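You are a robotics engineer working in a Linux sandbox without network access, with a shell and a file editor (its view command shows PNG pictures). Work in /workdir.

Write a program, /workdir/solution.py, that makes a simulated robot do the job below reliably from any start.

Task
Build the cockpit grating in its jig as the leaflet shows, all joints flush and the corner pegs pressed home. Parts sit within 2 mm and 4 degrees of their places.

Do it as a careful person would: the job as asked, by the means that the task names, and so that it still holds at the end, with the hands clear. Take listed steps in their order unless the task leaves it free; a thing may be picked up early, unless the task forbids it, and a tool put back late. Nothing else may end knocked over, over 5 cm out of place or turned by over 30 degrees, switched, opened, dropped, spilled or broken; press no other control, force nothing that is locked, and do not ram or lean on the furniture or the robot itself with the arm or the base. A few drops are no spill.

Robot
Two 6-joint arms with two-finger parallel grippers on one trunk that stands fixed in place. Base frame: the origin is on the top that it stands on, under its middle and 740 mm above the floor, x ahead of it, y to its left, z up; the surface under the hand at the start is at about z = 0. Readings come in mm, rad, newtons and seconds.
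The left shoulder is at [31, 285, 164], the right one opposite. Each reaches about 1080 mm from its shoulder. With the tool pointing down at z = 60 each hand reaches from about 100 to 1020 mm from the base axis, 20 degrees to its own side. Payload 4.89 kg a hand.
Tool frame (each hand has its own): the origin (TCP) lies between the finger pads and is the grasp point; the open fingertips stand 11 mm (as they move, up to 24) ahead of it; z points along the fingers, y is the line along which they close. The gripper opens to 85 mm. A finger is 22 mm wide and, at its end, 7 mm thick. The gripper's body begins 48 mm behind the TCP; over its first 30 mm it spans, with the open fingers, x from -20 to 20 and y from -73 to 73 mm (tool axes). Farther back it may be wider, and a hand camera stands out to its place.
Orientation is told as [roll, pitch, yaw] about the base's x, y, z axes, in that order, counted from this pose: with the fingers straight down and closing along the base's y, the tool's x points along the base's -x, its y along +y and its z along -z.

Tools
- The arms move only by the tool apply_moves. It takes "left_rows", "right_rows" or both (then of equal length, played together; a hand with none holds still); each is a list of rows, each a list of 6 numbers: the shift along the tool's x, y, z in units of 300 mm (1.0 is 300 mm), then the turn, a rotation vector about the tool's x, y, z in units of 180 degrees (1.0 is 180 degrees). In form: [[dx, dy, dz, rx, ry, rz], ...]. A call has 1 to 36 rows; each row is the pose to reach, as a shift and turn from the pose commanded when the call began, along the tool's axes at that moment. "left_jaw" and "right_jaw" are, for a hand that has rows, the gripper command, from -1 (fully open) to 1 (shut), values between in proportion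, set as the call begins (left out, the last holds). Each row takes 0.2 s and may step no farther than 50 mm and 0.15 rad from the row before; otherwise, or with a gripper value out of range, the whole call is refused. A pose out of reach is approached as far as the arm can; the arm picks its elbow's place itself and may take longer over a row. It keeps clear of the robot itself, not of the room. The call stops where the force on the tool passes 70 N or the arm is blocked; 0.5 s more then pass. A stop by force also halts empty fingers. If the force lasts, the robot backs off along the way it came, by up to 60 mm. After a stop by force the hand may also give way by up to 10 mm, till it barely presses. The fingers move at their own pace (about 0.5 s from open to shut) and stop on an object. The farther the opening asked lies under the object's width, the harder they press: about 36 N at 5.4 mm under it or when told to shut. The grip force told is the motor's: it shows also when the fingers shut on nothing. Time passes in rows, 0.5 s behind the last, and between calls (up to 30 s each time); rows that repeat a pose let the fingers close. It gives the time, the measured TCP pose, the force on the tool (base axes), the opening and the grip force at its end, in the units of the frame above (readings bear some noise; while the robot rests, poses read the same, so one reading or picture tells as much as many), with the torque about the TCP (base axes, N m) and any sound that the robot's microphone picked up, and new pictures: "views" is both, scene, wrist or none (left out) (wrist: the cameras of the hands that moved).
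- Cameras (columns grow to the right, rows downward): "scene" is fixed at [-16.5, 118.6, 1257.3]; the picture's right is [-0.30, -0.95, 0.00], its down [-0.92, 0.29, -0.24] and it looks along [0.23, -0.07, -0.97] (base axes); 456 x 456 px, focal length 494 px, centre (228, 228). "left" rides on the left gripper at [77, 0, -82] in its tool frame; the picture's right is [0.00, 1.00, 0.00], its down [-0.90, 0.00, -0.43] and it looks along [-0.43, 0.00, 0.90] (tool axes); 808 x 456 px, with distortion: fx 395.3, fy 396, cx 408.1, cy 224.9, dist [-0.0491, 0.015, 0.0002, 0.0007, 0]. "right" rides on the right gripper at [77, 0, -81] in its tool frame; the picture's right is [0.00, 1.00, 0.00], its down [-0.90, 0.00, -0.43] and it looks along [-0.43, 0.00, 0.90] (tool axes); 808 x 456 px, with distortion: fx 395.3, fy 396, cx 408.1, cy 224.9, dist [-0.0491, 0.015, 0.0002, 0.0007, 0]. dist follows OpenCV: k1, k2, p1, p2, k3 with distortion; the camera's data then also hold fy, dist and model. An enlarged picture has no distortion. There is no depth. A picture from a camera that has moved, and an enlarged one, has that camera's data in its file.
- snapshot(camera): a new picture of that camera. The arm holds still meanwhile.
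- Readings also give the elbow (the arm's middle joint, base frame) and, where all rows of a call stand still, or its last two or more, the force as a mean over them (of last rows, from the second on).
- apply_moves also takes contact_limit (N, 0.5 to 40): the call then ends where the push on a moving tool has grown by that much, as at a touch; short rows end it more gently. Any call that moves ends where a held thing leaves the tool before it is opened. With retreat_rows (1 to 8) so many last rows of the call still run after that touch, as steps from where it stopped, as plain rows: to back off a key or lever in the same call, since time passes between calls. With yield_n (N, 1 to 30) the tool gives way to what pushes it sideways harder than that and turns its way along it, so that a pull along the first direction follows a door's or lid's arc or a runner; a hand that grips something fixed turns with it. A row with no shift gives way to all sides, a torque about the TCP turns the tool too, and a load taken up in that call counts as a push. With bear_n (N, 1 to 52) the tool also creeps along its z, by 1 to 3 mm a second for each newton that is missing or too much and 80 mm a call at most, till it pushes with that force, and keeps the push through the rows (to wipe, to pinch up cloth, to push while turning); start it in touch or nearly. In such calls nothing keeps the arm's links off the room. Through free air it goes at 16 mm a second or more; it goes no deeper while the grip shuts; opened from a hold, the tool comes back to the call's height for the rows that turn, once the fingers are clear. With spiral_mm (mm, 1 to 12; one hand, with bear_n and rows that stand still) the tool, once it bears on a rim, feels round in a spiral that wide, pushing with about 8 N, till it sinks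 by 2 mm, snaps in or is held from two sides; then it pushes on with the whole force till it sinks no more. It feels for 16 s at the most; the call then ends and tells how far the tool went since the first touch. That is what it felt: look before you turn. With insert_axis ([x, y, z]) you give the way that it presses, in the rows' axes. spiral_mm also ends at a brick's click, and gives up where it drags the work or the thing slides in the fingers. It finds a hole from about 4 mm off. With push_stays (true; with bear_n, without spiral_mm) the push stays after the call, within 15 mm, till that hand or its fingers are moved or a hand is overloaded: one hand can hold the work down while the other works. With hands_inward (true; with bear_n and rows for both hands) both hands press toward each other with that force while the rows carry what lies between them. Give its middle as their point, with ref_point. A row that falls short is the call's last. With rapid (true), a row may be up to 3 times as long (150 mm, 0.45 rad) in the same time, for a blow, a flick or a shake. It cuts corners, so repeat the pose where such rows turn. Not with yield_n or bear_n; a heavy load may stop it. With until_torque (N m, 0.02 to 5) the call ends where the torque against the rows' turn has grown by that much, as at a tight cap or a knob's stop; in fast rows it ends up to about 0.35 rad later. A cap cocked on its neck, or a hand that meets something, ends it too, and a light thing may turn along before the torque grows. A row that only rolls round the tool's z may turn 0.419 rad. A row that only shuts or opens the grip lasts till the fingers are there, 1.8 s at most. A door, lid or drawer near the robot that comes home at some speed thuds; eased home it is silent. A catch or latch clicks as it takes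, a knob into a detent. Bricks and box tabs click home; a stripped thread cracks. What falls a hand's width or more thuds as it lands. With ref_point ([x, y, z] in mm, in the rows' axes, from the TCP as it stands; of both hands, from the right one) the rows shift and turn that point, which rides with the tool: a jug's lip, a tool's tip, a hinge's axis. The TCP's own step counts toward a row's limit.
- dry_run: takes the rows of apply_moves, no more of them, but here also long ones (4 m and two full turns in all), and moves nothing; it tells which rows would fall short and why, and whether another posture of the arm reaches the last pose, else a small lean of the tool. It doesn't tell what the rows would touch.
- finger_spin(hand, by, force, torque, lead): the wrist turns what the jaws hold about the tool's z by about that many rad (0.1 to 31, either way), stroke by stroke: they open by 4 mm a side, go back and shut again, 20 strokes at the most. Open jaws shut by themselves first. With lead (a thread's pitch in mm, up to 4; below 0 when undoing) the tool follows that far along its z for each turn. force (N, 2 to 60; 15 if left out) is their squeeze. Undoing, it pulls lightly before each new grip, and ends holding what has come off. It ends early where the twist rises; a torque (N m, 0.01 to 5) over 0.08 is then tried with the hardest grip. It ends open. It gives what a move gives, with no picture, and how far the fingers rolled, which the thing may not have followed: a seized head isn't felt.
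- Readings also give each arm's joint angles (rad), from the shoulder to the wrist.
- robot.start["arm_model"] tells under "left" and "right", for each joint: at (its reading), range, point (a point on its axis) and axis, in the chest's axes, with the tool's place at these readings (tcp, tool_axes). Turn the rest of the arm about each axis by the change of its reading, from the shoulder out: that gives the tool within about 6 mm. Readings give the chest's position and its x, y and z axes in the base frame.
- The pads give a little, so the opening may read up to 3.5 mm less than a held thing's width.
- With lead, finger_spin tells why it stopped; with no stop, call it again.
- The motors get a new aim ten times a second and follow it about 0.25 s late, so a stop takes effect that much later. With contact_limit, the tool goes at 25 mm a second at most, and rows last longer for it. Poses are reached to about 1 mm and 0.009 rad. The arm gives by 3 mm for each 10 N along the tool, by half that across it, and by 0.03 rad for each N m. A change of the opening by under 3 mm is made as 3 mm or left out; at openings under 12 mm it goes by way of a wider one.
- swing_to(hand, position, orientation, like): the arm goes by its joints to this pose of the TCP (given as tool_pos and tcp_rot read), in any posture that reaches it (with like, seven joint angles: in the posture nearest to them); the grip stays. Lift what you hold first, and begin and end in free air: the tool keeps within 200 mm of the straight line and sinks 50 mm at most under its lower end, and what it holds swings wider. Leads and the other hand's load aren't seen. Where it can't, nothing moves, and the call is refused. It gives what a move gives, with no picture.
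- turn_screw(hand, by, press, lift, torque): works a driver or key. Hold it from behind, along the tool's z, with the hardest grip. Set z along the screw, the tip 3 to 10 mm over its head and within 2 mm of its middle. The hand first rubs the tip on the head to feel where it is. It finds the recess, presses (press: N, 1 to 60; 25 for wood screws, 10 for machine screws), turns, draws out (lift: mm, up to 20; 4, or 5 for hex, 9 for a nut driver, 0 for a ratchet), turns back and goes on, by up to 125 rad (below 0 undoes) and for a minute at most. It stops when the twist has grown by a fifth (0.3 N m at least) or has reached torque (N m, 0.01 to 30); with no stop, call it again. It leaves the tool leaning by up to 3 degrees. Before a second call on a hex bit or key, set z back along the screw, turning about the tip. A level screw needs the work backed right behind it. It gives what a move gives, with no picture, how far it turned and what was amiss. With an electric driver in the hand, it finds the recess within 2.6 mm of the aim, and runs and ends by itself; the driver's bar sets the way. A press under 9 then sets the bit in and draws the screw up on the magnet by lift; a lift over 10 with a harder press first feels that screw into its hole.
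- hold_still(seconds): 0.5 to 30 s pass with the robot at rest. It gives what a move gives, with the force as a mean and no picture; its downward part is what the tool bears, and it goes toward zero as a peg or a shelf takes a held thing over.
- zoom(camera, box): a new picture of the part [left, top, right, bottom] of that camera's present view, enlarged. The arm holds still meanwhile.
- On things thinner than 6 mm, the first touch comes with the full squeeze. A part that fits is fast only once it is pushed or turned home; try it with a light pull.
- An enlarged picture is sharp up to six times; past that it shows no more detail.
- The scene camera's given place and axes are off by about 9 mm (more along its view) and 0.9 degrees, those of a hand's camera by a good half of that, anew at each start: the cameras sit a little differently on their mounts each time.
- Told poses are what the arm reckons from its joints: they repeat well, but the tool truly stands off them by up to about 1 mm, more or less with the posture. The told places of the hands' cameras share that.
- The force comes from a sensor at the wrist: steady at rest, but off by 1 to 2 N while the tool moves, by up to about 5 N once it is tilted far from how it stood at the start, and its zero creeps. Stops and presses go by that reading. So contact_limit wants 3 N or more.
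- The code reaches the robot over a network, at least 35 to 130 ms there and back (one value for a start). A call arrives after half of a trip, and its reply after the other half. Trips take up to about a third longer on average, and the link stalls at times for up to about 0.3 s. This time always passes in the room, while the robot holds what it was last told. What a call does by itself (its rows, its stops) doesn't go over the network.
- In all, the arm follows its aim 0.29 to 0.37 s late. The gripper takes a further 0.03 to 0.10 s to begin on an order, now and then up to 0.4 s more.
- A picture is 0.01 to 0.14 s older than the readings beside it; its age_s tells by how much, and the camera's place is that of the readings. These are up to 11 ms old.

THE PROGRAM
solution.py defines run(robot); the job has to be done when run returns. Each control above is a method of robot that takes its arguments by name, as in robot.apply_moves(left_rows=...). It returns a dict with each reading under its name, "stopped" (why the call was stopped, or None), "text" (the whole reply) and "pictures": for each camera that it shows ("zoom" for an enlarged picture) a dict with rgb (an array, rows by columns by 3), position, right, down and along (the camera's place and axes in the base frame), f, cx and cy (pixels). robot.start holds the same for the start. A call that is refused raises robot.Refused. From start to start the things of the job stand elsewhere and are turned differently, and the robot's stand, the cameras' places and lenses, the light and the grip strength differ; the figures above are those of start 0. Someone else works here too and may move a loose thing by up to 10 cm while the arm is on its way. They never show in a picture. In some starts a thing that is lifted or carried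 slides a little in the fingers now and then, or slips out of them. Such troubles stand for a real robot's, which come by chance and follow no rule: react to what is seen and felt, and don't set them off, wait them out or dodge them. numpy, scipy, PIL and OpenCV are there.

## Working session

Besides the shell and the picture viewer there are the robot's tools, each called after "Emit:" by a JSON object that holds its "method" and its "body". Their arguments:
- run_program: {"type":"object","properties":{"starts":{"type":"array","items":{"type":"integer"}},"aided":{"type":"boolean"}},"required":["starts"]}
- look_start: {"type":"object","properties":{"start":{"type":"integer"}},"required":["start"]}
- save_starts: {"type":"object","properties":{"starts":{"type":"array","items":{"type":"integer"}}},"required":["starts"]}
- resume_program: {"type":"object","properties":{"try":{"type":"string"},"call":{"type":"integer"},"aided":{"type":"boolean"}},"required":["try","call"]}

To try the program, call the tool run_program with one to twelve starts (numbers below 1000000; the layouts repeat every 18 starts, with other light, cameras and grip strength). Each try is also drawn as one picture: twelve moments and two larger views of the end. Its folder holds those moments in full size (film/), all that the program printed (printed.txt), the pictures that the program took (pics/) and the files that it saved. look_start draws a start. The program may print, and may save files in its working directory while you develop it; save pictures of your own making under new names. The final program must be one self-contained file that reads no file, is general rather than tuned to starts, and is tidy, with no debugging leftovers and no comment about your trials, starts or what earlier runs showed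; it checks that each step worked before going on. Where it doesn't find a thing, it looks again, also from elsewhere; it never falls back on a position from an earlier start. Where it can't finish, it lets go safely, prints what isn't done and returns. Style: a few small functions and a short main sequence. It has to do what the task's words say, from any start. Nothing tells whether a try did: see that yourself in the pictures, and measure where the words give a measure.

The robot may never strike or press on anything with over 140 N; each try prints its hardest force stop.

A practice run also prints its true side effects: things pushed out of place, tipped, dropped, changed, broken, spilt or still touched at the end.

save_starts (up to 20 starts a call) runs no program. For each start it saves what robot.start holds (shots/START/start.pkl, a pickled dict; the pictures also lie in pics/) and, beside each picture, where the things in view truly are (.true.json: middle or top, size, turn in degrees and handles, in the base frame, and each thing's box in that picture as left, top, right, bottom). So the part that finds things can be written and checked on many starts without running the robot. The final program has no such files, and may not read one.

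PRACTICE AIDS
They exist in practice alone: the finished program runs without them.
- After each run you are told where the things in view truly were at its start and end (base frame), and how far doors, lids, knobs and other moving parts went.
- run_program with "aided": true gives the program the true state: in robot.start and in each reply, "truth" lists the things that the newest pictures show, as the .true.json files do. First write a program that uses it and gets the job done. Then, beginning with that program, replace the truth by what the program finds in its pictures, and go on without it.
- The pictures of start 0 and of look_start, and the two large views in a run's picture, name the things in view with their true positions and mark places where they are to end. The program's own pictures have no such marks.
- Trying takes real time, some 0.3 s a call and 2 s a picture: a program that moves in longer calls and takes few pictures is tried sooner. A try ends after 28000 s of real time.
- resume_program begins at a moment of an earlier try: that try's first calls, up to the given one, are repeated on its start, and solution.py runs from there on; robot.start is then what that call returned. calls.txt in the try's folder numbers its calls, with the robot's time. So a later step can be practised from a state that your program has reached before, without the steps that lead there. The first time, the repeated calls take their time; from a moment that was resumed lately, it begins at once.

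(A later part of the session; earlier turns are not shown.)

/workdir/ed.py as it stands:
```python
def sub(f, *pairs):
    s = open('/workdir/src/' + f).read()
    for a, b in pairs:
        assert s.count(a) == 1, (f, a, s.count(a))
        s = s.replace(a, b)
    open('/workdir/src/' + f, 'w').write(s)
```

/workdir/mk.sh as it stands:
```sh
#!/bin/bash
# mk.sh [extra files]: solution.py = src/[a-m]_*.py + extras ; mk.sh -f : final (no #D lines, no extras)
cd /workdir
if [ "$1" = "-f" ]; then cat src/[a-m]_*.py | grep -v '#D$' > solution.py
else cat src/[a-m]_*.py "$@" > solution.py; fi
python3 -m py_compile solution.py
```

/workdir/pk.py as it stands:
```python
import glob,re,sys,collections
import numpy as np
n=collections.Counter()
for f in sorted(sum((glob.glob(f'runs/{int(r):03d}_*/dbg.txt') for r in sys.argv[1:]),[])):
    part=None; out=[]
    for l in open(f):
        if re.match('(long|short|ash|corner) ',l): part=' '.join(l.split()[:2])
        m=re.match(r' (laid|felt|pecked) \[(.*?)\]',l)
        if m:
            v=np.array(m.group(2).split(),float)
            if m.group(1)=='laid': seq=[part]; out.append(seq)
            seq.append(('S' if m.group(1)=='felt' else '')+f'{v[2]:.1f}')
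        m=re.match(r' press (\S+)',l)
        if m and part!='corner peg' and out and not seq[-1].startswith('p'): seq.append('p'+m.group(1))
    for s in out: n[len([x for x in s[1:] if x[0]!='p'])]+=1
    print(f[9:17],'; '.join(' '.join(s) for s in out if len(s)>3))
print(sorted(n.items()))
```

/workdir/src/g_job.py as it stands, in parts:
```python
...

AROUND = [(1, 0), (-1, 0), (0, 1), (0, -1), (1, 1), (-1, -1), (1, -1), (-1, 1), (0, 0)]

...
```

Emit:
{"method": "run_program", "body": {"starts": [365,369,330,384,387,390,374,375,376,377,378,379]}}

```text
start 365: the program ran to its end; ended at 1471 s after 799 calls; force stops 0; side effects: none; picture: runs/074_start365/film.png
truly, at the start (base frame, mm): long frame rail middle [306.0, 325.0, 10.0], turned 178.0 degrees; long frame rail middle [293.0, 383.0, 10.0], turned 0.0 degrees; long batten middle [303.0, 469.0, 10.0], turned 11.0 degrees; long batten middle [443.0, 558.0, 10.0], turned -1.0 degrees; long batten middle [361.0, 632.0, 10.0], turned 14.0 degrees; short frame rail middle [239.0, 184.0, 10.0], turned 83.0 degrees; short frame rail middle [295.0, -32.0, 10.0], turned 5.0 degrees; short batten middle [308.0, -83.0, 10.0], turned -1.0 degrees; ash batten middle [332.0, -151.0, 10.0], turned -6.0 degrees; short batten middle [298.0, -205.0, 10.0], turned 3.0 degrees; ash batten middle [330.0, -247.0, 10.0], turned 0.0 degrees; short batten middle [356.0, -289.0, 10.0], turned 5.0 degrees; corner peg middle [566.0, -205.0, 5.0], turned -87.0 degrees; corner peg middle [565.0, 42.0, 5.0], turned -39.0 degrees; corner peg middle [455.0, -37.0, 5.0], turned -176.0 degrees; corner peg middle [232.0, -365.0, 5.0], turned -160.0 degrees
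truly, at the end (base frame, mm): long frame rail middle [310.0, 150.0, 25.0], turned 90.0 degrees; long frame rail middle [480.0, 150.0, 25.0], turned -90.0 degrees; long batten middle [435.0, 150.0, 25.0], turned -90.0 degrees; long batten middle [395.0, 150.0, 25.0], turned -90.0 degrees; long batten middle [355.0, 150.0, 25.0], turned 90.0 degrees; short frame rail middle [396.0, 25.0, 25.0], turned 0.0 degrees; short frame rail middle [396.0, 275.0, 25.0], turned 0.0 degrees; short batten middle [395.0, 230.0, 25.0], turned 0.0 degrees; ash batten middle [395.0, 190.0, 25.0], turned 0.0 degrees; short batten middle [395.0, 70.0, 25.0], turned 0.0 degrees; ash batten middle [395.0, 110.0, 25.0], turned 0.0 degrees; short batten middle [395.0, 150.0, 25.0], turned 0.0 degrees; corner peg middle [481.0, 25.0, 33.0], turned -90.0 degrees; corner peg middle [310.0, 25.0, 33.0], turned 101.0 degrees; corner peg middle [481.0, 275.0, 33.0], turned -98.0 degrees; corner peg middle [311.0, 275.0, 33.0], turned 100.0 degrees
long frame rail: the right arm was held up: stopped in row 6 (right hand): the held thing left the tool; the commanded pose is now the measured one
long batten: it has slipped out of the fingers
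ash batten: it is no longer where it was seen
The grating is built.
real 709 pics 121

start 369: the program ran to its end; ended at 1452 s after 944 calls; force stops 0; side effects: none; picture: runs/074_start369/film.png
truly, at the start (base frame, mm): long frame rail middle [345.0, 138.0, 10.0], turned 12.0 degrees; long frame rail middle [325.0, 220.0, 10.0], turned -1.0 degrees; long batten middle [383.0, 276.0, 10.0], turned -3.0 degrees; long batten middle [272.0, 347.0, 10.0], turned 6.0 degrees; long batten middle [347.0, 465.0, 10.0], turned 179.0 degrees; short frame rail middle [230.0, -84.0, 10.0], turned -71.0 degrees; short frame rail middle [258.0, -244.0, 10.0], turned -4.0 degrees; short batten middle [336.0, -293.0, 10.0], turned -1.0 degrees; ash batten middle [345.0, -349.0, 10.0], turned 0.0 degrees; short batten middle [354.0, -401.0, 10.0], turned -1.0 degrees; ash batten middle [311.0, -447.0, 10.0], turned 178.0 degrees; short batten middle [304.0, -535.0, 10.0], turned 8.0 degrees; corner peg middle [478.0, -556.0, 5.0], turned 138.0 degrees; corner peg middle [607.0, -236.0, 5.0], turned -153.0 degrees; corner peg middle [646.0, -314.0, 5.0], turned 23.0 degrees; leaflet middle [717.0, 7.0, 133.0], turned -89.0 degrees
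truly, at the end (base frame, mm): long frame rail middle [310.0, -50.0, 25.0], turned 90.0 degrees; long frame rail middle [480.0, -50.0, 25.0], turned -90.0 degrees; long batten middle [355.0, -50.0, 25.0], turned -90.0 degrees; long batten middle [435.0, -50.0, 25.0], turned -90.0 degrees; long batten middle [395.0, -50.0, 25.0], turned 90.0 degrees; short frame rail middle [395.0, 75.0, 25.0], turned 0.0 degrees; short frame rail middle [396.0, -175.0, 25.0], turned 0.0 degrees; short batten middle [395.0, -130.0, 25.0], turned 0.0 degrees; ash batten middle [395.0, -90.0, 25.0], turned 0.0 degrees; short batten middle [395.0, -50.0, 25.0], turned 0.0 degrees; ash batten middle [395.0, -10.0, 25.0], turned 0.0 degrees; short batten middle [395.0, 30.0, 25.0], turned 0.0 degrees; corner peg middle [311.0, -175.0, 33.0], turned 122.0 degrees; corner peg middle [481.0, 75.0, 33.0], turned -82.0 degrees; corner peg middle [311.0, 75.0, 33.0], turned 33.0 degrees; corner peg middle [481.0, -175.0, 33.0], turned -86.0 degrees
corner peg: the fingers did not close on it
The grating is built.
real 726 pics 118

start 330: the program ran to its end; ended at 1584 s after 1035 calls; force stops 0; side effects: none; picture: runs/074_start330/film.png
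truly, at the start (base frame, mm): long frame rail middle [377.0, 166.0, 10.0], turned -4.0 degrees; long frame rail middle [370.0, 218.0, 10.0], turned 0.0 degrees; long batten middle [353.0, 258.0, 10.0], turned 0.0 degrees; long batten middle [334.0, 442.0, 10.0], turned -7.0 degrees; long batten middle [229.0, 306.0, 10.0], turned -5.0 degrees; short frame rail middle [201.0, -105.0, 10.0], turned -73.0 degrees; short frame rail middle [309.0, -235.0, 10.0], turned -1.0 degrees; short batten middle [297.0, -300.0, 10.0], turned -4.0 degrees; ash batten middle [339.0, -368.0, 10.0], turned -8.0 degrees; short batten middle [488.0, -572.0, 10.0], turned -79.0 degrees; ash batten middle [357.0, -423.0, 10.0], turned -1.0 degrees; short batten middle [299.0, -491.0, 10.0], turned 172.0 degrees; corner peg middle [295.0, -562.0, 5.0], turned -30.0 degrees; corner peg middle [584.0, -324.0, 5.0], turned 74.0 degrees; corner peg middle [439.0, -232.0, 5.0], turned -126.0 degrees; leaflet middle [665.0, -31.0, 133.0], turned -85.0 degrees
truly, at the end (base frame, mm): long frame rail middle [310.0, -50.0, 25.0], turned -90.0 degrees; long frame rail middle [480.0, -50.0, 25.0], turned 90.0 degrees; long batten middle [355.0, -50.0, 25.0], turned 90.0 degrees; long batten middle [435.0, -50.0, 25.0], turned -90.0 degrees; long batten middle [395.0, -50.0, 25.0], turned -90.0 degrees; short frame rail middle [396.0, -175.0, 25.0], turned 0.0 degrees; short frame rail middle [396.0, 75.0, 25.0], turned 0.0 degrees; short batten middle [395.0, 30.0, 25.0], turned 0.0 degrees; ash batten middle [395.0, -90.0, 25.0], turned 0.0 degrees; short batten middle [395.0, -130.0, 25.0], turned 0.0 degrees; ash batten middle [395.0, -10.0, 25.0], turned 0.0 degrees; short batten middle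 [395.0, -50.0, 25.0], turned 0.0 degrees; corner peg middle [310.0, 75.0, 33.0], turned -82.0 degrees; corner peg middle [310.0, -175.0, 33.0], turned -82.0 degrees; corner peg middle [481.0, 75.0, 33.0], turned -99.0 degrees; corner peg middle [481.0, -175.0, 33.0], turned 57.0 degrees
The grating is built.
real 772 pics 126

start 384: the program ran to its end; ended at 1479 s after 1025 calls; force stops 0; side effects: none; picture: runs/074_start384/film.png
truly, at the start (base frame, mm): long frame rail middle [377.0, 166.0, 10.0], turned -4.0 degrees; long frame rail middle [370.0, 218.0, 10.0], turned 0.0 degrees; long batten middle [353.0, 258.0, 10.0], turned 0.0 degrees; long batten middle [334.0, 442.0, 10.0], turned -7.0 degrees; long batten middle [229.0, 306.0, 10.0], turned -5.0 degrees; short frame rail middle [201.0, -105.0, 10.0], turned -73.0 degrees; short frame rail middle [309.0, -235.0, 10.0], turned -1.0 degrees; short batten middle [297.0, -300.0, 10.0], turned -4.0 degrees; ash batten middle [339.0, -368.0, 10.0], turned -8.0 degrees; short batten middle [488.0, -572.0, 10.0], turned -79.0 degrees; ash batten middle [357.0, -423.0, 10.0], turned -1.0 degrees; short batten middle [299.0, -491.0, 10.0], turned 172.0 degrees; corner peg middle [295.0, -562.0, 5.0], turned -30.0 degrees; corner peg middle [584.0, -324.0, 5.0], turned 74.0 degrees; corner peg middle [439.0, -232.0, 5.0], turned -126.0 degrees; leaflet middle [665.0, -31.0, 133.0], turned -85.0 degrees
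truly, at the end (base frame, mm): long frame rail middle [310.0, -50.0, 25.0], turned -90.0 degrees; long frame rail middle [480.0, -50.0, 25.0], turned -90.0 degrees; long batten middle [355.0, -50.0, 25.0], turned 90.0 degrees; long batten middle [435.0, -50.0, 25.0], turned -90.0 degrees; long batten middle [395.0, -50.0, 25.0], turned -90.0 degrees; short frame rail middle [396.0, -175.0, 25.0], turned 0.0 degrees; short frame rail middle [395.0, 75.0, 25.0], turned 0.0 degrees; short batten middle [395.0, 30.0, 25.0], turned 0.0 degrees; ash batten middle [395.0, -10.0, 25.0], turned 0.0 degrees; short batten middle [395.0, -50.0, 25.0], turned 0.0 degrees; ash batten middle [395.0, -90.0, 25.0], turned 0.0 degrees; short batten middle [395.0, -130.0, 25.0], turned 0.0 degrees; corner peg middle [310.0, 75.0, 33.0], turned -82.0 degrees; corner peg middle [311.0, -176.0, 33.0], turned -76.0 degrees; corner peg middle [480.0, 75.0, 33.0], turned -98.0 degrees; corner peg middle [481.0, -175.0, 33.0], turned 124.0 degrees
The grating is built.
real 777 pics 117

start 387: the program ran to its end; ended at 1781 s after 1250 calls; force stops 0; side effects: none; picture: runs/074_start387/film.png
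truly, at the start (base frame, mm): long frame rail middle [345.0, 138.0, 10.0], turned 12.0 degrees; long frame rail middle [325.0, 220.0, 10.0], turned -1.0 degrees; long batten middle [383.0, 276.0, 10.0], turned -3.0 degrees; long batten middle [272.0, 347.0, 10.0], turned 6.0 degrees; long batten middle [347.0, 465.0, 10.0], turned 179.0 degrees; short frame rail middle [230.0, -84.0, 10.0], turned -71.0 degrees; short frame rail middle [258.0, -244.0, 10.0], turned -4.0 degrees; short batten middle [336.0, -293.0, 10.0], turned -1.0 degrees; ash batten middle [345.0, -349.0, 10.0], turned 0.0 degrees; short batten middle [354.0, -401.0, 10.0], turned -1.0 degrees; ash batten middle [311.0, -447.0, 10.0], turned 178.0 degrees; short batten middle [304.0, -535.0, 10.0], turned 8.0 degrees; corner peg middle [478.0, -556.0, 5.0], turned 138.0 degrees; corner peg middle [607.0, -236.0, 5.0], turned -153.0 degrees; corner peg middle [646.0, -314.0, 5.0], turned 23.0 degrees; leaflet middle [717.0, 7.0, 133.0], turned -89.0 degrees
truly, at the end (base frame, mm): long frame rail middle [310.0, -50.0, 25.0], turned 90.0 degrees; long frame rail middle [480.0, -50.0, 25.0], turned -90.0 degrees; long batten middle [355.0, -50.0, 25.0], turned -90.0 degrees; long batten middle [435.0, -50.0, 25.0], turned -90.0 degrees; long batten middle [395.0, -50.0, 25.0], turned 90.0 degrees; short frame rail middle [395.0, 75.0, 25.0], turned 0.0 degrees; short frame rail middle [396.0, -175.0, 25.0], turned -180.0 degrees; short batten middle [395.0, -130.0, 25.0], turned 0.0 degrees; ash batten middle [395.0, -90.0, 25.0], turned 0.0 degrees; short batten middle [395.0, -50.0, 25.0], turned 0.0 degrees; ash batten middle [395.0, -10.0, 25.0], turned 0.0 degrees; short batten middle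 [395.0, 30.0, 25.0], turned 0.0 degrees; corner peg middle [310.0, 75.0, 33.0], turned 146.0 degrees; corner peg middle [480.0, 75.0, 33.0], turned -98.0 degrees; corner peg middle [481.0, -175.0, 33.0], turned -99.0 degrees; corner peg middle [310.0, -175.0, 33.0], turned -124.0 degrees
short frame rail: the right arm was held up: stopped in row 6 (right hand): the held thing left the tool; the commanded pose is now the measured one
short frame rail: the right arm was held up: stopped in row 4 (right hand): the held thing left the tool; the commanded pose is now the measured one
ash batten: the right arm was held up: stopped in row 5 (right hand): the held thing left the tool; the commanded pose is now the measured one
corner peg: the left arm was held up: out of reach
The grating is built.
real 896 pics 143

start 390: the program ran to its end; ended at 1644 s after 1089 calls; force stops 0; side effects: none; picture: runs/074_start390/film.png
truly, at the start (base frame, mm): long frame rail middle [337.0, 296.0, 10.0], turned 0.0 degrees; long batten middle [360.0, 353.0, 10.0], turned 0.0 degrees; long batten middle [423.0, 416.0, 10.0], turned -180.0 degrees; short batten middle [502.0, -299.0, 10.0], turned 83.0 degrees; corner peg middle [485.0, -66.0, 5.0], turned -50.0 degrees; corner peg middle [480.0, 112.0, 5.0], turned 138.0 degrees; leaflet middle [636.0, 158.0, 133.0], turned -86.0 degrees; wooden mallet middle [680.0, -500.0, 30.0], turned -80.0 degrees
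truly, at the end (base frame, mm): long frame rail middle [260.0, 50.0, 25.0], turned -90.0 degrees; long frame rail middle [430.0, 50.0, 25.0], turned 90.0 degrees; long batten middle [345.0, 50.0, 25.0], turned -90.0 degrees; long batten middle [305.0, 50.0, 25.0], turned 90.0 degrees; long batten middle [385.0, 50.0, 25.0], turned 90.0 degrees; short frame rail middle [345.0, 175.0, 25.0], turned -180.0 degrees; short frame rail middle [346.0, -75.0, 25.0], turned 0.0 degrees; short batten middle [345.0, 130.0, 25.0], turned 0.0 degrees; ash batten middle [345.0, 90.0, 25.0], turned -180.0 degrees; short batten middle [345.0, 50.0, 25.0], turned -180.0 degrees; ash batten middle [345.0, 10.0, 25.0], turned 0.0 degrees; short batten middle [345.0, -30.0, 25.0], turned -180.0 degrees; corner peg middle [260.0, 175.0, 33.0], turned -60.0 degrees; corner peg middle [431.0, -75.0, 33.0], turned 98.0 degrees; corner peg middle [261.0, -75.0, 33.0], turned 104.0 degrees; corner peg middle [430.0, 175.0, 33.0], turned 75.0 degrees
long batten: the left arm was held up: out of reach
The grating is built.
real 799 pics 142

start 374: the program ran to its end; ended at 1551 s after 818 calls; force stops 0; side effects: none; picture: runs/074_start374/film.png
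truly, at the start (base frame, mm): long frame rail middle [319.0, 267.0, 10.0], turned -3.0 degrees; long frame rail middle [342.0, 330.0, 10.0], turned 0.0 degrees; long batten middle [412.0, 370.0, 10.0], turned 0.0 degrees; long batten middle [479.0, 409.0, 10.0], turned 179.0 degrees; long batten middle [419.0, 562.0, 10.0], turned 1.0 degrees; short frame rail middle [530.0, 186.0, 10.0], turned 95.0 degrees; short frame rail middle [177.0, 50.0, 10.0], turned -160.0 degrees; short batten middle [331.0, -129.0, 10.0], turned 9.0 degrees; ash batten middle [271.0, -265.0, 10.0], turned 28.0 degrees; short batten middle [459.0, -234.0, 10.0], turned -89.0 degrees; ash batten middle [309.0, -356.0, 10.0], turned 1.0 degrees; short batten middle [367.0, -409.0, 10.0], turned 1.0 degrees; corner peg middle [404.0, -236.0, 5.0], turned 67.0 degrees; corner peg middle [537.0, -6.0, 5.0], turned 111.0 degrees; leaflet middle [695.0, -28.0, 133.0], turned -87.0 degrees; wooden mallet middle [730.0, -500.0, 30.0], turned -80.0 degrees
truly, at the end (base frame, mm): long frame rail middle [310.0, 50.0, 25.0], turned -90.0 degrees; long frame rail middle [480.0, 50.0, 25.0], turned -90.0 degrees; long batten middle [355.0, 50.0, 25.0], turned 90.0 degrees; long batten middle [435.0, 50.0, 25.0], turned 90.0 degrees; long batten middle [395.0, 50.0, 25.0], turned 90.0 degrees; short frame rail middle [396.0, -75.0, 25.0], turned -180.0 degrees; short frame rail middle [395.0, 175.0, 25.0], turned -180.0 degrees; short batten middle [395.0, -30.0, 25.0], turned 0.0 degrees; ash batten middle [395.0, 10.0, 25.0], turned 180.0 degrees; short batten middle [395.0, 50.0, 25.0], turned 0.0 degrees; ash batten middle [395.0, 90.0, 25.0], turned 180.0 degrees; short batten middle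 [395.0, 130.0, 25.0], turned 0.0 degrees; corner peg middle [480.0, 175.0, 33.0], turned 123.0 degrees; corner peg middle [311.0, -75.0, 33.0], turned 78.0 degrees; corner peg middle [311.0, 175.0, 33.0], turned -99.0 degrees; corner peg middle [481.0, -75.0, 33.0], turned -82.0 degrees
corner peg: it is no longer where it was seen
The grating is built.
real 705 pics 121

start 375: the program ran to its end; ended at 1314 s after 731 calls; force stops 0; side effects: none; picture: runs/074_start375/film.png
truly, at the start (base frame, mm): long frame rail middle [376.0, 203.0, 10.0], turned -4.0 degrees; long frame rail middle [325.0, 272.0, 10.0], turned -4.0 degrees; long batten middle [333.0, 334.0, 10.0], turned 180.0 degrees; long batten middle [370.0, 371.0, 10.0], turned 0.0 degrees; long batten middle [355.0, 511.0, 10.0], turned 132.0 degrees; short frame rail middle [192.0, 18.0, 10.0], turned -69.0 degrees; short frame rail middle [254.0, -178.0, 10.0], turned 0.0 degrees; short batten middle [264.0, -225.0, 10.0], turned 4.0 degrees; ash batten middle [335.0, -295.0, 10.0], turned 11.0 degrees; short batten middle [330.0, -350.0, 10.0], turned 0.0 degrees; ash batten middle [293.0, -415.0, 10.0], turned 2.0 degrees; short batten middle [384.0, -554.0, 10.0], turned -10.0 degrees; corner peg middle [555.0, -13.0, 5.0], turned 45.0 degrees; corner peg middle [557.0, -223.0, 5.0], turned -39.0 degrees; corner peg middle [528.0, -137.0, 5.0], turned -61.0 degrees; corner peg middle [548.0, -323.0, 5.0], turned -132.0 degrees
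truly, at the end (base frame, mm): long frame rail middle [480.0, 0.0, 25.0], turned -90.0 degrees; long frame rail middle [310.0, 0.0, 25.0], turned -90.0 degrees; long batten middle [395.0, 0.0, 25.0], turned -90.0 degrees; long batten middle [355.0, 0.0, 25.0], turned -90.0 degrees; long batten middle [435.0, 0.0, 25.0], turned 90.0 degrees; short frame rail middle [396.0, 125.0, 25.0], turned 0.0 degrees; short frame rail middle [396.0, -125.0, 25.0], turned 0.0 degrees; short batten middle [395.0, -80.0, 25.0], turned 0.0 degrees; ash batten middle [395.0, -40.0, 25.0], turned 0.0 degrees; short batten middle [395.0, 0.0, 25.0], turned 0.0 degrees; ash batten middle [395.0, 40.0, 25.0], turned 0.0 degrees; short batten middle [395.0, 80.0, 25.0], turned 0.0 degrees; corner peg middle [481.0, -125.0, 33.0], turned -82.0 degrees; corner peg middle [310.0, -125.0, 33.0], turned -81.0 degrees; corner peg middle [310.0, 124.0, 33.0], turned -120.0 degrees; corner peg middle [480.0, 125.0, 33.0], turned -83.0 degrees
The grating is built.
real 646 pics 100

start 376: the program ran to its end; ended at 1325 s after 729 calls; force stops 0; side effects: none; picture: runs/074_start376/film.png
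truly, at the start (base frame, mm): long frame rail middle [340.0, 192.0, 10.0], turned 7.0 degrees; long frame rail middle [297.0, 272.0, 10.0], turned -3.0 degrees; long batten middle [445.0, 357.0, 10.0], turned 9.0 degrees; long batten middle [387.0, 467.0, 10.0], turned 4.0 degrees; long batten middle [387.0, 419.0, 10.0], turned 0.0 degrees; short frame rail middle [224.0, 44.0, 10.0], turned -78.0 degrees; short frame rail middle [331.0, -192.0, 10.0], turned -10.0 degrees; short batten middle [352.0, -282.0, 10.0], turned 5.0 degrees; ash batten middle [133.0, -191.0, 10.0], turned -74.0 degrees; short batten middle [474.0, -502.0, 10.0], turned 46.0 degrees; ash batten middle [425.0, -391.0, 10.0], turned 178.0 degrees; short batten middle [272.0, -463.0, 10.0], turned 79.0 degrees; corner peg middle [425.0, -344.0, 5.0], turned -40.0 degrees; corner peg middle [314.0, -324.0, 5.0], turned -90.0 degrees; corner peg middle [556.0, -162.0, 5.0], turned 68.0 degrees; corner peg middle [537.0, -213.0, 5.0], turned -27.0 degrees
truly, at the end (base frame, mm): long frame rail middle [480.0, 0.0, 25.0], turned 90.0 degrees; long frame rail middle [310.0, 0.0, 25.0], turned -90.0 degrees; long batten middle [435.0, 0.0, 25.0], turned 90.0 degrees; long batten middle [355.0, 0.0, 25.0], turned 90.0 degrees; long batten middle [395.0, 0.0, 25.0], turned 90.0 degrees; short frame rail middle [396.0, -125.0, 25.0], turned 0.0 degrees; short frame rail middle [395.0, 125.0, 25.0], turned 0.0 degrees; short batten middle [395.0, -80.0, 25.0], turned 0.0 degrees; ash batten middle [395.0, -40.0, 25.0], turned 0.0 degrees; short batten middle [395.0, 0.0, 25.0], turned 0.0 degrees; ash batten middle [395.0, 40.0, 25.0], turned -180.0 degrees; short batten middle [395.0,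 80.0, 25.0], turned 0.0 degrees; corner peg middle [480.0, 125.0, 33.0], turned -86.0 degrees; corner peg middle [481.0, -125.0, 33.0], turned -82.0 degrees; corner peg middle [310.0, -125.0, 33.0], turned -83.0 degrees; corner peg middle [310.0, 125.0, 33.0], turned -87.0 degrees
The grating is built.
real 617 pics 97

start 377: the program ran to its end; ended at 1454 s after 810 calls; force stops 0; side effects: none; picture: runs/074_start377/film.png
truly, at the start (base frame, mm): long frame rail middle [228.0, 39.0, 10.0], turned 3.0 degrees; long frame rail middle [375.0, 111.0, 10.0], turned 1.0 degrees; long batten middle [320.0, 184.0, 10.0], turned -5.0 degrees; long batten middle [391.0, 346.0, 10.0], turned 20.0 degrees; long batten middle [290.0, 251.0, 10.0], turned -1.0 degrees; short frame rail middle [336.0, -339.0, 10.0], turned 8.0 degrees; short batten middle [343.0, -401.0, 10.0], turned -6.0 degrees; ash batten middle [309.0, -453.0, 10.0], turned 3.0 degrees; short batten middle [318.0, -504.0, 10.0], turned 3.0 degrees; ash batten middle [231.0, -569.0, 10.0], turned -13.0 degrees; short batten middle [307.0, -691.0, 10.0], turned -136.0 degrees; corner peg middle [262.0, -208.0, 5.0], turned 154.0 degrees; corner peg middle [542.0, -365.0, 5.0], turned 99.0 degrees; corner peg middle [557.0, -510.0, 5.0], turned -123.0 degrees; corner peg middle [659.0, -376.0, 5.0], turned 154.0 degrees; leaflet middle [673.0, -94.0, 133.0], turned -96.0 degrees
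truly, at the end (base frame, mm): long frame rail middle [480.0, -150.0, 25.0], turned 90.0 degrees; long frame rail middle [310.0, -150.0, 25.0], turned 90.0 degrees; long batten middle [435.0, -150.0, 25.0], turned -90.0 degrees; long batten middle [395.0, -150.0, 25.0], turned 90.0 degrees; long batten middle [355.0, -150.0, 25.0], turned 90.0 degrees; short frame rail middle [396.0, -275.0, 25.0], turned 0.0 degrees; short frame rail middle [395.0, -25.0, 25.0], turned 0.0 degrees; short batten middle [395.0, -150.0, 25.0], turned 0.0 degrees; ash batten middle [395.0, -190.0, 25.0], turned -180.0 degrees; short batten middle [395.0, -70.0, 25.0], turned 0.0 degrees; ash batten middle [395.0, -110.0, 25.0], turned -180.0 degrees; short batten middle [395.0, -230.0, 25.0], turned -180.0 degrees; corner peg middle [480.0, -24.0, 33.0], turned 61.0 degrees; corner peg middle [481.0, -275.0, 33.0], turned -120.0 degrees; corner peg middle [310.0, -275.0, 33.0], turned -80.0 degrees; corner peg middle [310.0, -25.0, 33.0], turned -98.0 degrees
The grating is built.
real 699 pics 118

start 378: the program ran to its end; ended at 1413 s after 758 calls; force stops 0; side effects: none; picture: runs/074_start378/film.png
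truly, at the start (base frame, mm): long frame rail middle [436.0, 243.0, 10.0], turned -1.0 degrees; long frame rail middle [424.0, 316.0, 10.0], turned 177.0 degrees; long batten middle [334.0, 369.0, 10.0], turned 2.0 degrees; long batten middle [365.0, 440.0, 10.0], turned 5.0 degrees; long batten middle [274.0, 573.0, 10.0], turned -144.0 degrees; short frame rail middle [217.0, 53.0, 10.0], turned -89.0 degrees; short frame rail middle [336.0, -141.0, 10.0], turned -3.0 degrees; short batten middle [551.0, -37.0, 10.0], turned 87.0 degrees; ash batten middle [327.0, -219.0, 10.0], turned 17.0 degrees; short batten middle [96.0, -146.0, 10.0], turned 53.0 degrees; ash batten middle [259.0, -442.0, 10.0], turned 39.0 degrees; short batten middle [449.0, -441.0, 10.0], turned 37.0 degrees; corner peg middle [341.0, -296.0, 5.0], turned 104.0 degrees; corner peg middle [589.0, -209.0, 5.0], turned 51.0 degrees; corner peg middle [632.0, -248.0, 5.0], turned -88.0 degrees; corner peg middle [625.0, -289.0, 5.0], turned -132.0 degrees
truly, at the end (base frame, mm): long frame rail middle [310.0, 50.0, 25.0], turned -90.0 degrees; long frame rail middle [480.0, 50.0, 25.0], turned 90.0 degrees; long batten middle [355.0, 50.0, 25.0], turned -90.0 degrees; long batten middle [395.0, 50.0, 25.0], turned -90.0 degrees; long batten middle [435.0, 50.0, 25.0], turned 90.0 degrees; short frame rail middle [396.0, -75.0, 25.0], turned 0.0 degrees; short frame rail middle [395.0, 175.0, 25.0], turned 0.0 degrees; short batten middle [395.0, -30.0, 25.0], turned 0.0 degrees; ash batten middle [395.0, 90.0, 25.0], turned 0.0 degrees; short batten middle [395.0, 50.0, 25.0], turned 0.0 degrees; ash batten middle [395.0, 10.0, 25.0], turned 0.0 degrees; short batten middle [395.0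, 130.0, 25.0], turned 0.0 degrees; corner peg middle [310.0, 175.0, 33.0], turned -100.0 degrees; corner peg middle [481.0, 175.0, 33.0], turned -100.0 degrees; corner peg middle [310.0, -75.0, 33.0], turned 101.0 degrees; corner peg middle [481.0, -75.0, 33.0], turned -100.0 degrees
corner peg: the right arm was held up: stopped in row 10 (right hand): the held thing left the tool; the commanded pose is now the measured one
The grating is built.
real 660 pics 106

start 379: the program ran to its end; ended at 1300 s after 709 calls; force stops 0; side effects: none; picture: runs/074_start379/film.png
truly, at the start (base frame, mm): long frame rail middle [349.0, 318.0, 10.0], turned 174.0 degrees; long frame rail middle [434.0, 381.0, 10.0], turned 179.0 degrees; long batten middle [391.0, 459.0, 10.0], turned 4.0 degrees; long batten middle [400.0, 590.0, 10.0], turned 173.0 degrees; long batten middle [407.0, 512.0, 10.0], turned 3.0 degrees; short frame rail middle [236.0, 94.0, 10.0], turned -100.0 degrees; short frame rail middle [374.0, -83.0, 10.0], turned 8.0 degrees; short batten middle [270.0, -162.0, 10.0], turned 2.0 degrees; ash batten middle [330.0, -203.0, 10.0], turned 0.0 degrees; short batten middle [353.0, -253.0, 10.0], turned 0.0 degrees; ash batten middle [287.0, -293.0, 10.0], turned -1.0 degrees; short batten middle [468.0, -423.0, 10.0], turned 82.0 degrees; corner peg middle [138.0, -84.0, 5.0], turned 86.0 degrees; corner peg middle [601.0, -254.0, 5.0], turned 27.0 degrees; corner peg middle [386.0, -402.0, 5.0], turned 106.0 degrees; corner peg middle [573.0, -193.0, 5.0], turned -50.0 degrees
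truly, at the end (base frame, mm): long frame rail middle [480.0, 100.0, 25.0], turned 90.0 degrees; long frame rail middle [310.0, 100.0, 25.0], turned 90.0 degrees; long batten middle [355.0, 100.0, 25.0], turned 90.0 degrees; long batten middle [395.0, 100.0, 25.0], turned 90.0 degrees; long batten middle [435.0, 100.0, 25.0], turned 90.0 degrees; short frame rail middle [395.0, 225.0, 25.0], turned -180.0 degrees; short frame rail middle [396.0, -25.0, 25.0], turned 0.0 degrees; short batten middle [395.0, 100.0, 25.0], turned 0.0 degrees; ash batten middle [395.0, 140.0, 25.0], turned 0.0 degrees; short batten middle [395.0, 180.0, 25.0], turned 0.0 degrees; ash batten middle [395.0, 60.0, 25.0], turned 0.0 degrees; short batten middle [395.0, 20.0, 25.0], turned -180.0 degrees; corner peg middle [311.0, -25.0, 33.0], turned -98.0 degrees; corner peg middle [311.0, 224.0, 33.0], turned -98.0 degrees; leaflet middle [657.0, 112.0, 133.0], turned -99.0 degrees
short frame rail: it is no longer where it was seen
The grating is built.
real 630 pics 100
```

```bash
cd /workdir && ./mk.sh -f; python3 pk.py 74; grep -h -B3 -A1 'TROUBLE the left arm was held up: out of reach' runs/074_start390/dbg.txt | cut -c1-250; grep -h -B12 'TROUBLE the left arm was held up: out of reach' runs/074_start390/dbg.txt | grep -E 'plan|held' | head -3 | cut -c1-250
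```

```text
start330 long batten 6.7 6.8 6.6 6.5 6.4 3.6 p1.31; short batten 9.8 6.2 p-0.34
start365 
start369 ash batten 8.3 9.6 10.1 8.6 6.4 p-0.14
start374 long batten 6.3 6.3 6.3 p-0.38
start375 short frame 8.4 9.2 8.8 6.4 p-0.64; short frame 9.5 5.7 p-0.58
start376 short frame 10.4 8.5 10.1 10.1 8.8 9.0 10.2 6.0 p-0.07; short frame 8.8 5.8 p-0.33
start377 ash batten 11.9 11.5 8.1 11.4 8.3 12.0 8.4 11.5 11.6 8.2 S8.3
start378 
start379 short batten 8.9 10.4 9.7 8.8 6.6 p-0.08
start384 long batten 6.8 1.9 p-0.23; long batten 6.3 1.8 p-0.33; short batten 8.8 9.6 8.7 10.7 8.6 8.4 8.7 8.8 9.1 8.6 S8.8; short batten 8.5 8.9 10.0 8.9 8.7 8.6 9.6 6.6 p-0.17
start387 short batten 8.0 7.7 p0.02
start390 
[(1, 131), (2, 6), (3, 1), (4, 1), (5, 2), (6, 1), (8, 2), (11, 2)]
 held [275.  387.1  84.   -0.2   0.    5.3] [306.  -21.1  84.    0.    0.   90. ] ["left hand out of reach, approached as far as the arm can: row 1 (row 1: the arm would meet the robot's body; short by 18.0 mm and 0.052 rad)", "left joints allow a tu
 held [275.  387.1  84.   -0.2   0.    5.3] [306.  -21.1  84.    0.    0.   90. ] ["left hand out of reach, approached as far as the arm can: row 1 (row 1: the arm would meet the robot's body; short by 18.0 mm and 0.052 rad)", "left joints allow a tu
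 held [275.  387.1  84.   -0.2   0.    5.3] [306.  -21.1  84.    0.    0.   90. ] ["left hand out of reach, approached as far as the arm can: row 1 (row 1: the arm would meet the robot's body; short by 18.0 mm and 0.052 rad)", "left joints allow a tu
TROUBLE the left arm was held up: out of reach 40 ['time: 382.2\n', 'time: 178.3\n']
 examine 40 0 [423.8 415.2  -0.2  -1.3  -0.2   0.1] 0.87 True
 plan left [423.3 415.6   0.    0.    0.    0.1] [-71.   0.   0.] doubt 0.0 slot [306.  -21.   44.1   0.    0.   90. ]
 held [275.  387.   84.   -0.2   0.    5.4] [306.  -21.1  84.    0.    0.   90. ] ["left hand out of reach, approached as far as the arm can: row 6 (row 6: the arm would meet the robot's body; short by 4.0 mm and 0.017 rad)", "left joints allow a tur
 held [275.  387.1  84.   -0.2   0.    5.3] [306.  -21.1  84.    0.    0.   90. ] ["left hand out of reach, approached as far as the arm can: row 1 (row 1: the arm would meet the robot's body; short by 18.0 mm and 0.052 rad)", "left joints allow a tu
```

```bash
cd /workdir && python3 - <<'EOF'
from ed import sub
sub('g_job.py',
 ('''AROUND = [(1, 0)''','''# the ways, along and across a bar, in which it is shifted to find its slot
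AROUND = [(1, 0)'''))
EOF
./mk.sh -f && awk 'length>100{print FILENAME":"FNR": "length": "$0}' solution.py; grep -nE '\bP\(|LOG|truth|open\(|#D' solution.py; cp solution.py old/final_b.py; md5sum solution.py; wc -l solution.py; sed -n '/^# -* building/,/^def stick/p' solution.py
```

```text
d9ec16930d7d9356352fa7d457f93671  solution.py
1246 solution.py
# ---------------------------------------------------------------- building

# the ways, along and across a bar, in which it is shifted to find its slot
AROUND = [(1, 0), (-1, 0), (0, 1), (0, -1), (1, 1), (-1, -1), (1, -1), (-1, 1), (0, 0)]


def lay(plan):
    """Lowers a bar into its slot's mouth. Where it lands on the rim, it is set down a little
    aside, and at last felt in. Gives whether it is in."""
    arm, mouth = plan.arm, 6.3 if is_long(plan.kind) else 8
    arm.lower(above(plan.slot, 28) @ frame(x=-12) @ inv(plan.held))
    seat = plan.slot @ inv(seen_hold(plan))
    arm.lower(above(seat, -2), 15)
    for along, across in AROUND:
        if arm.pose[2, 3] - seat[2, 3] < mouth:
            return True
        arm.go(above(arm.aim, 5))
        arm.lower(seat @ frame(1.1 * along, 0.8 * across, -2))
    if arm.pose[2, 3] - seat[2, 3] >= mouth:
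        arm.bear(8, spiral_mm=4)
    return arm.pose[2, 3] - seat[2, 3] < mouth


def stick(plan):
```

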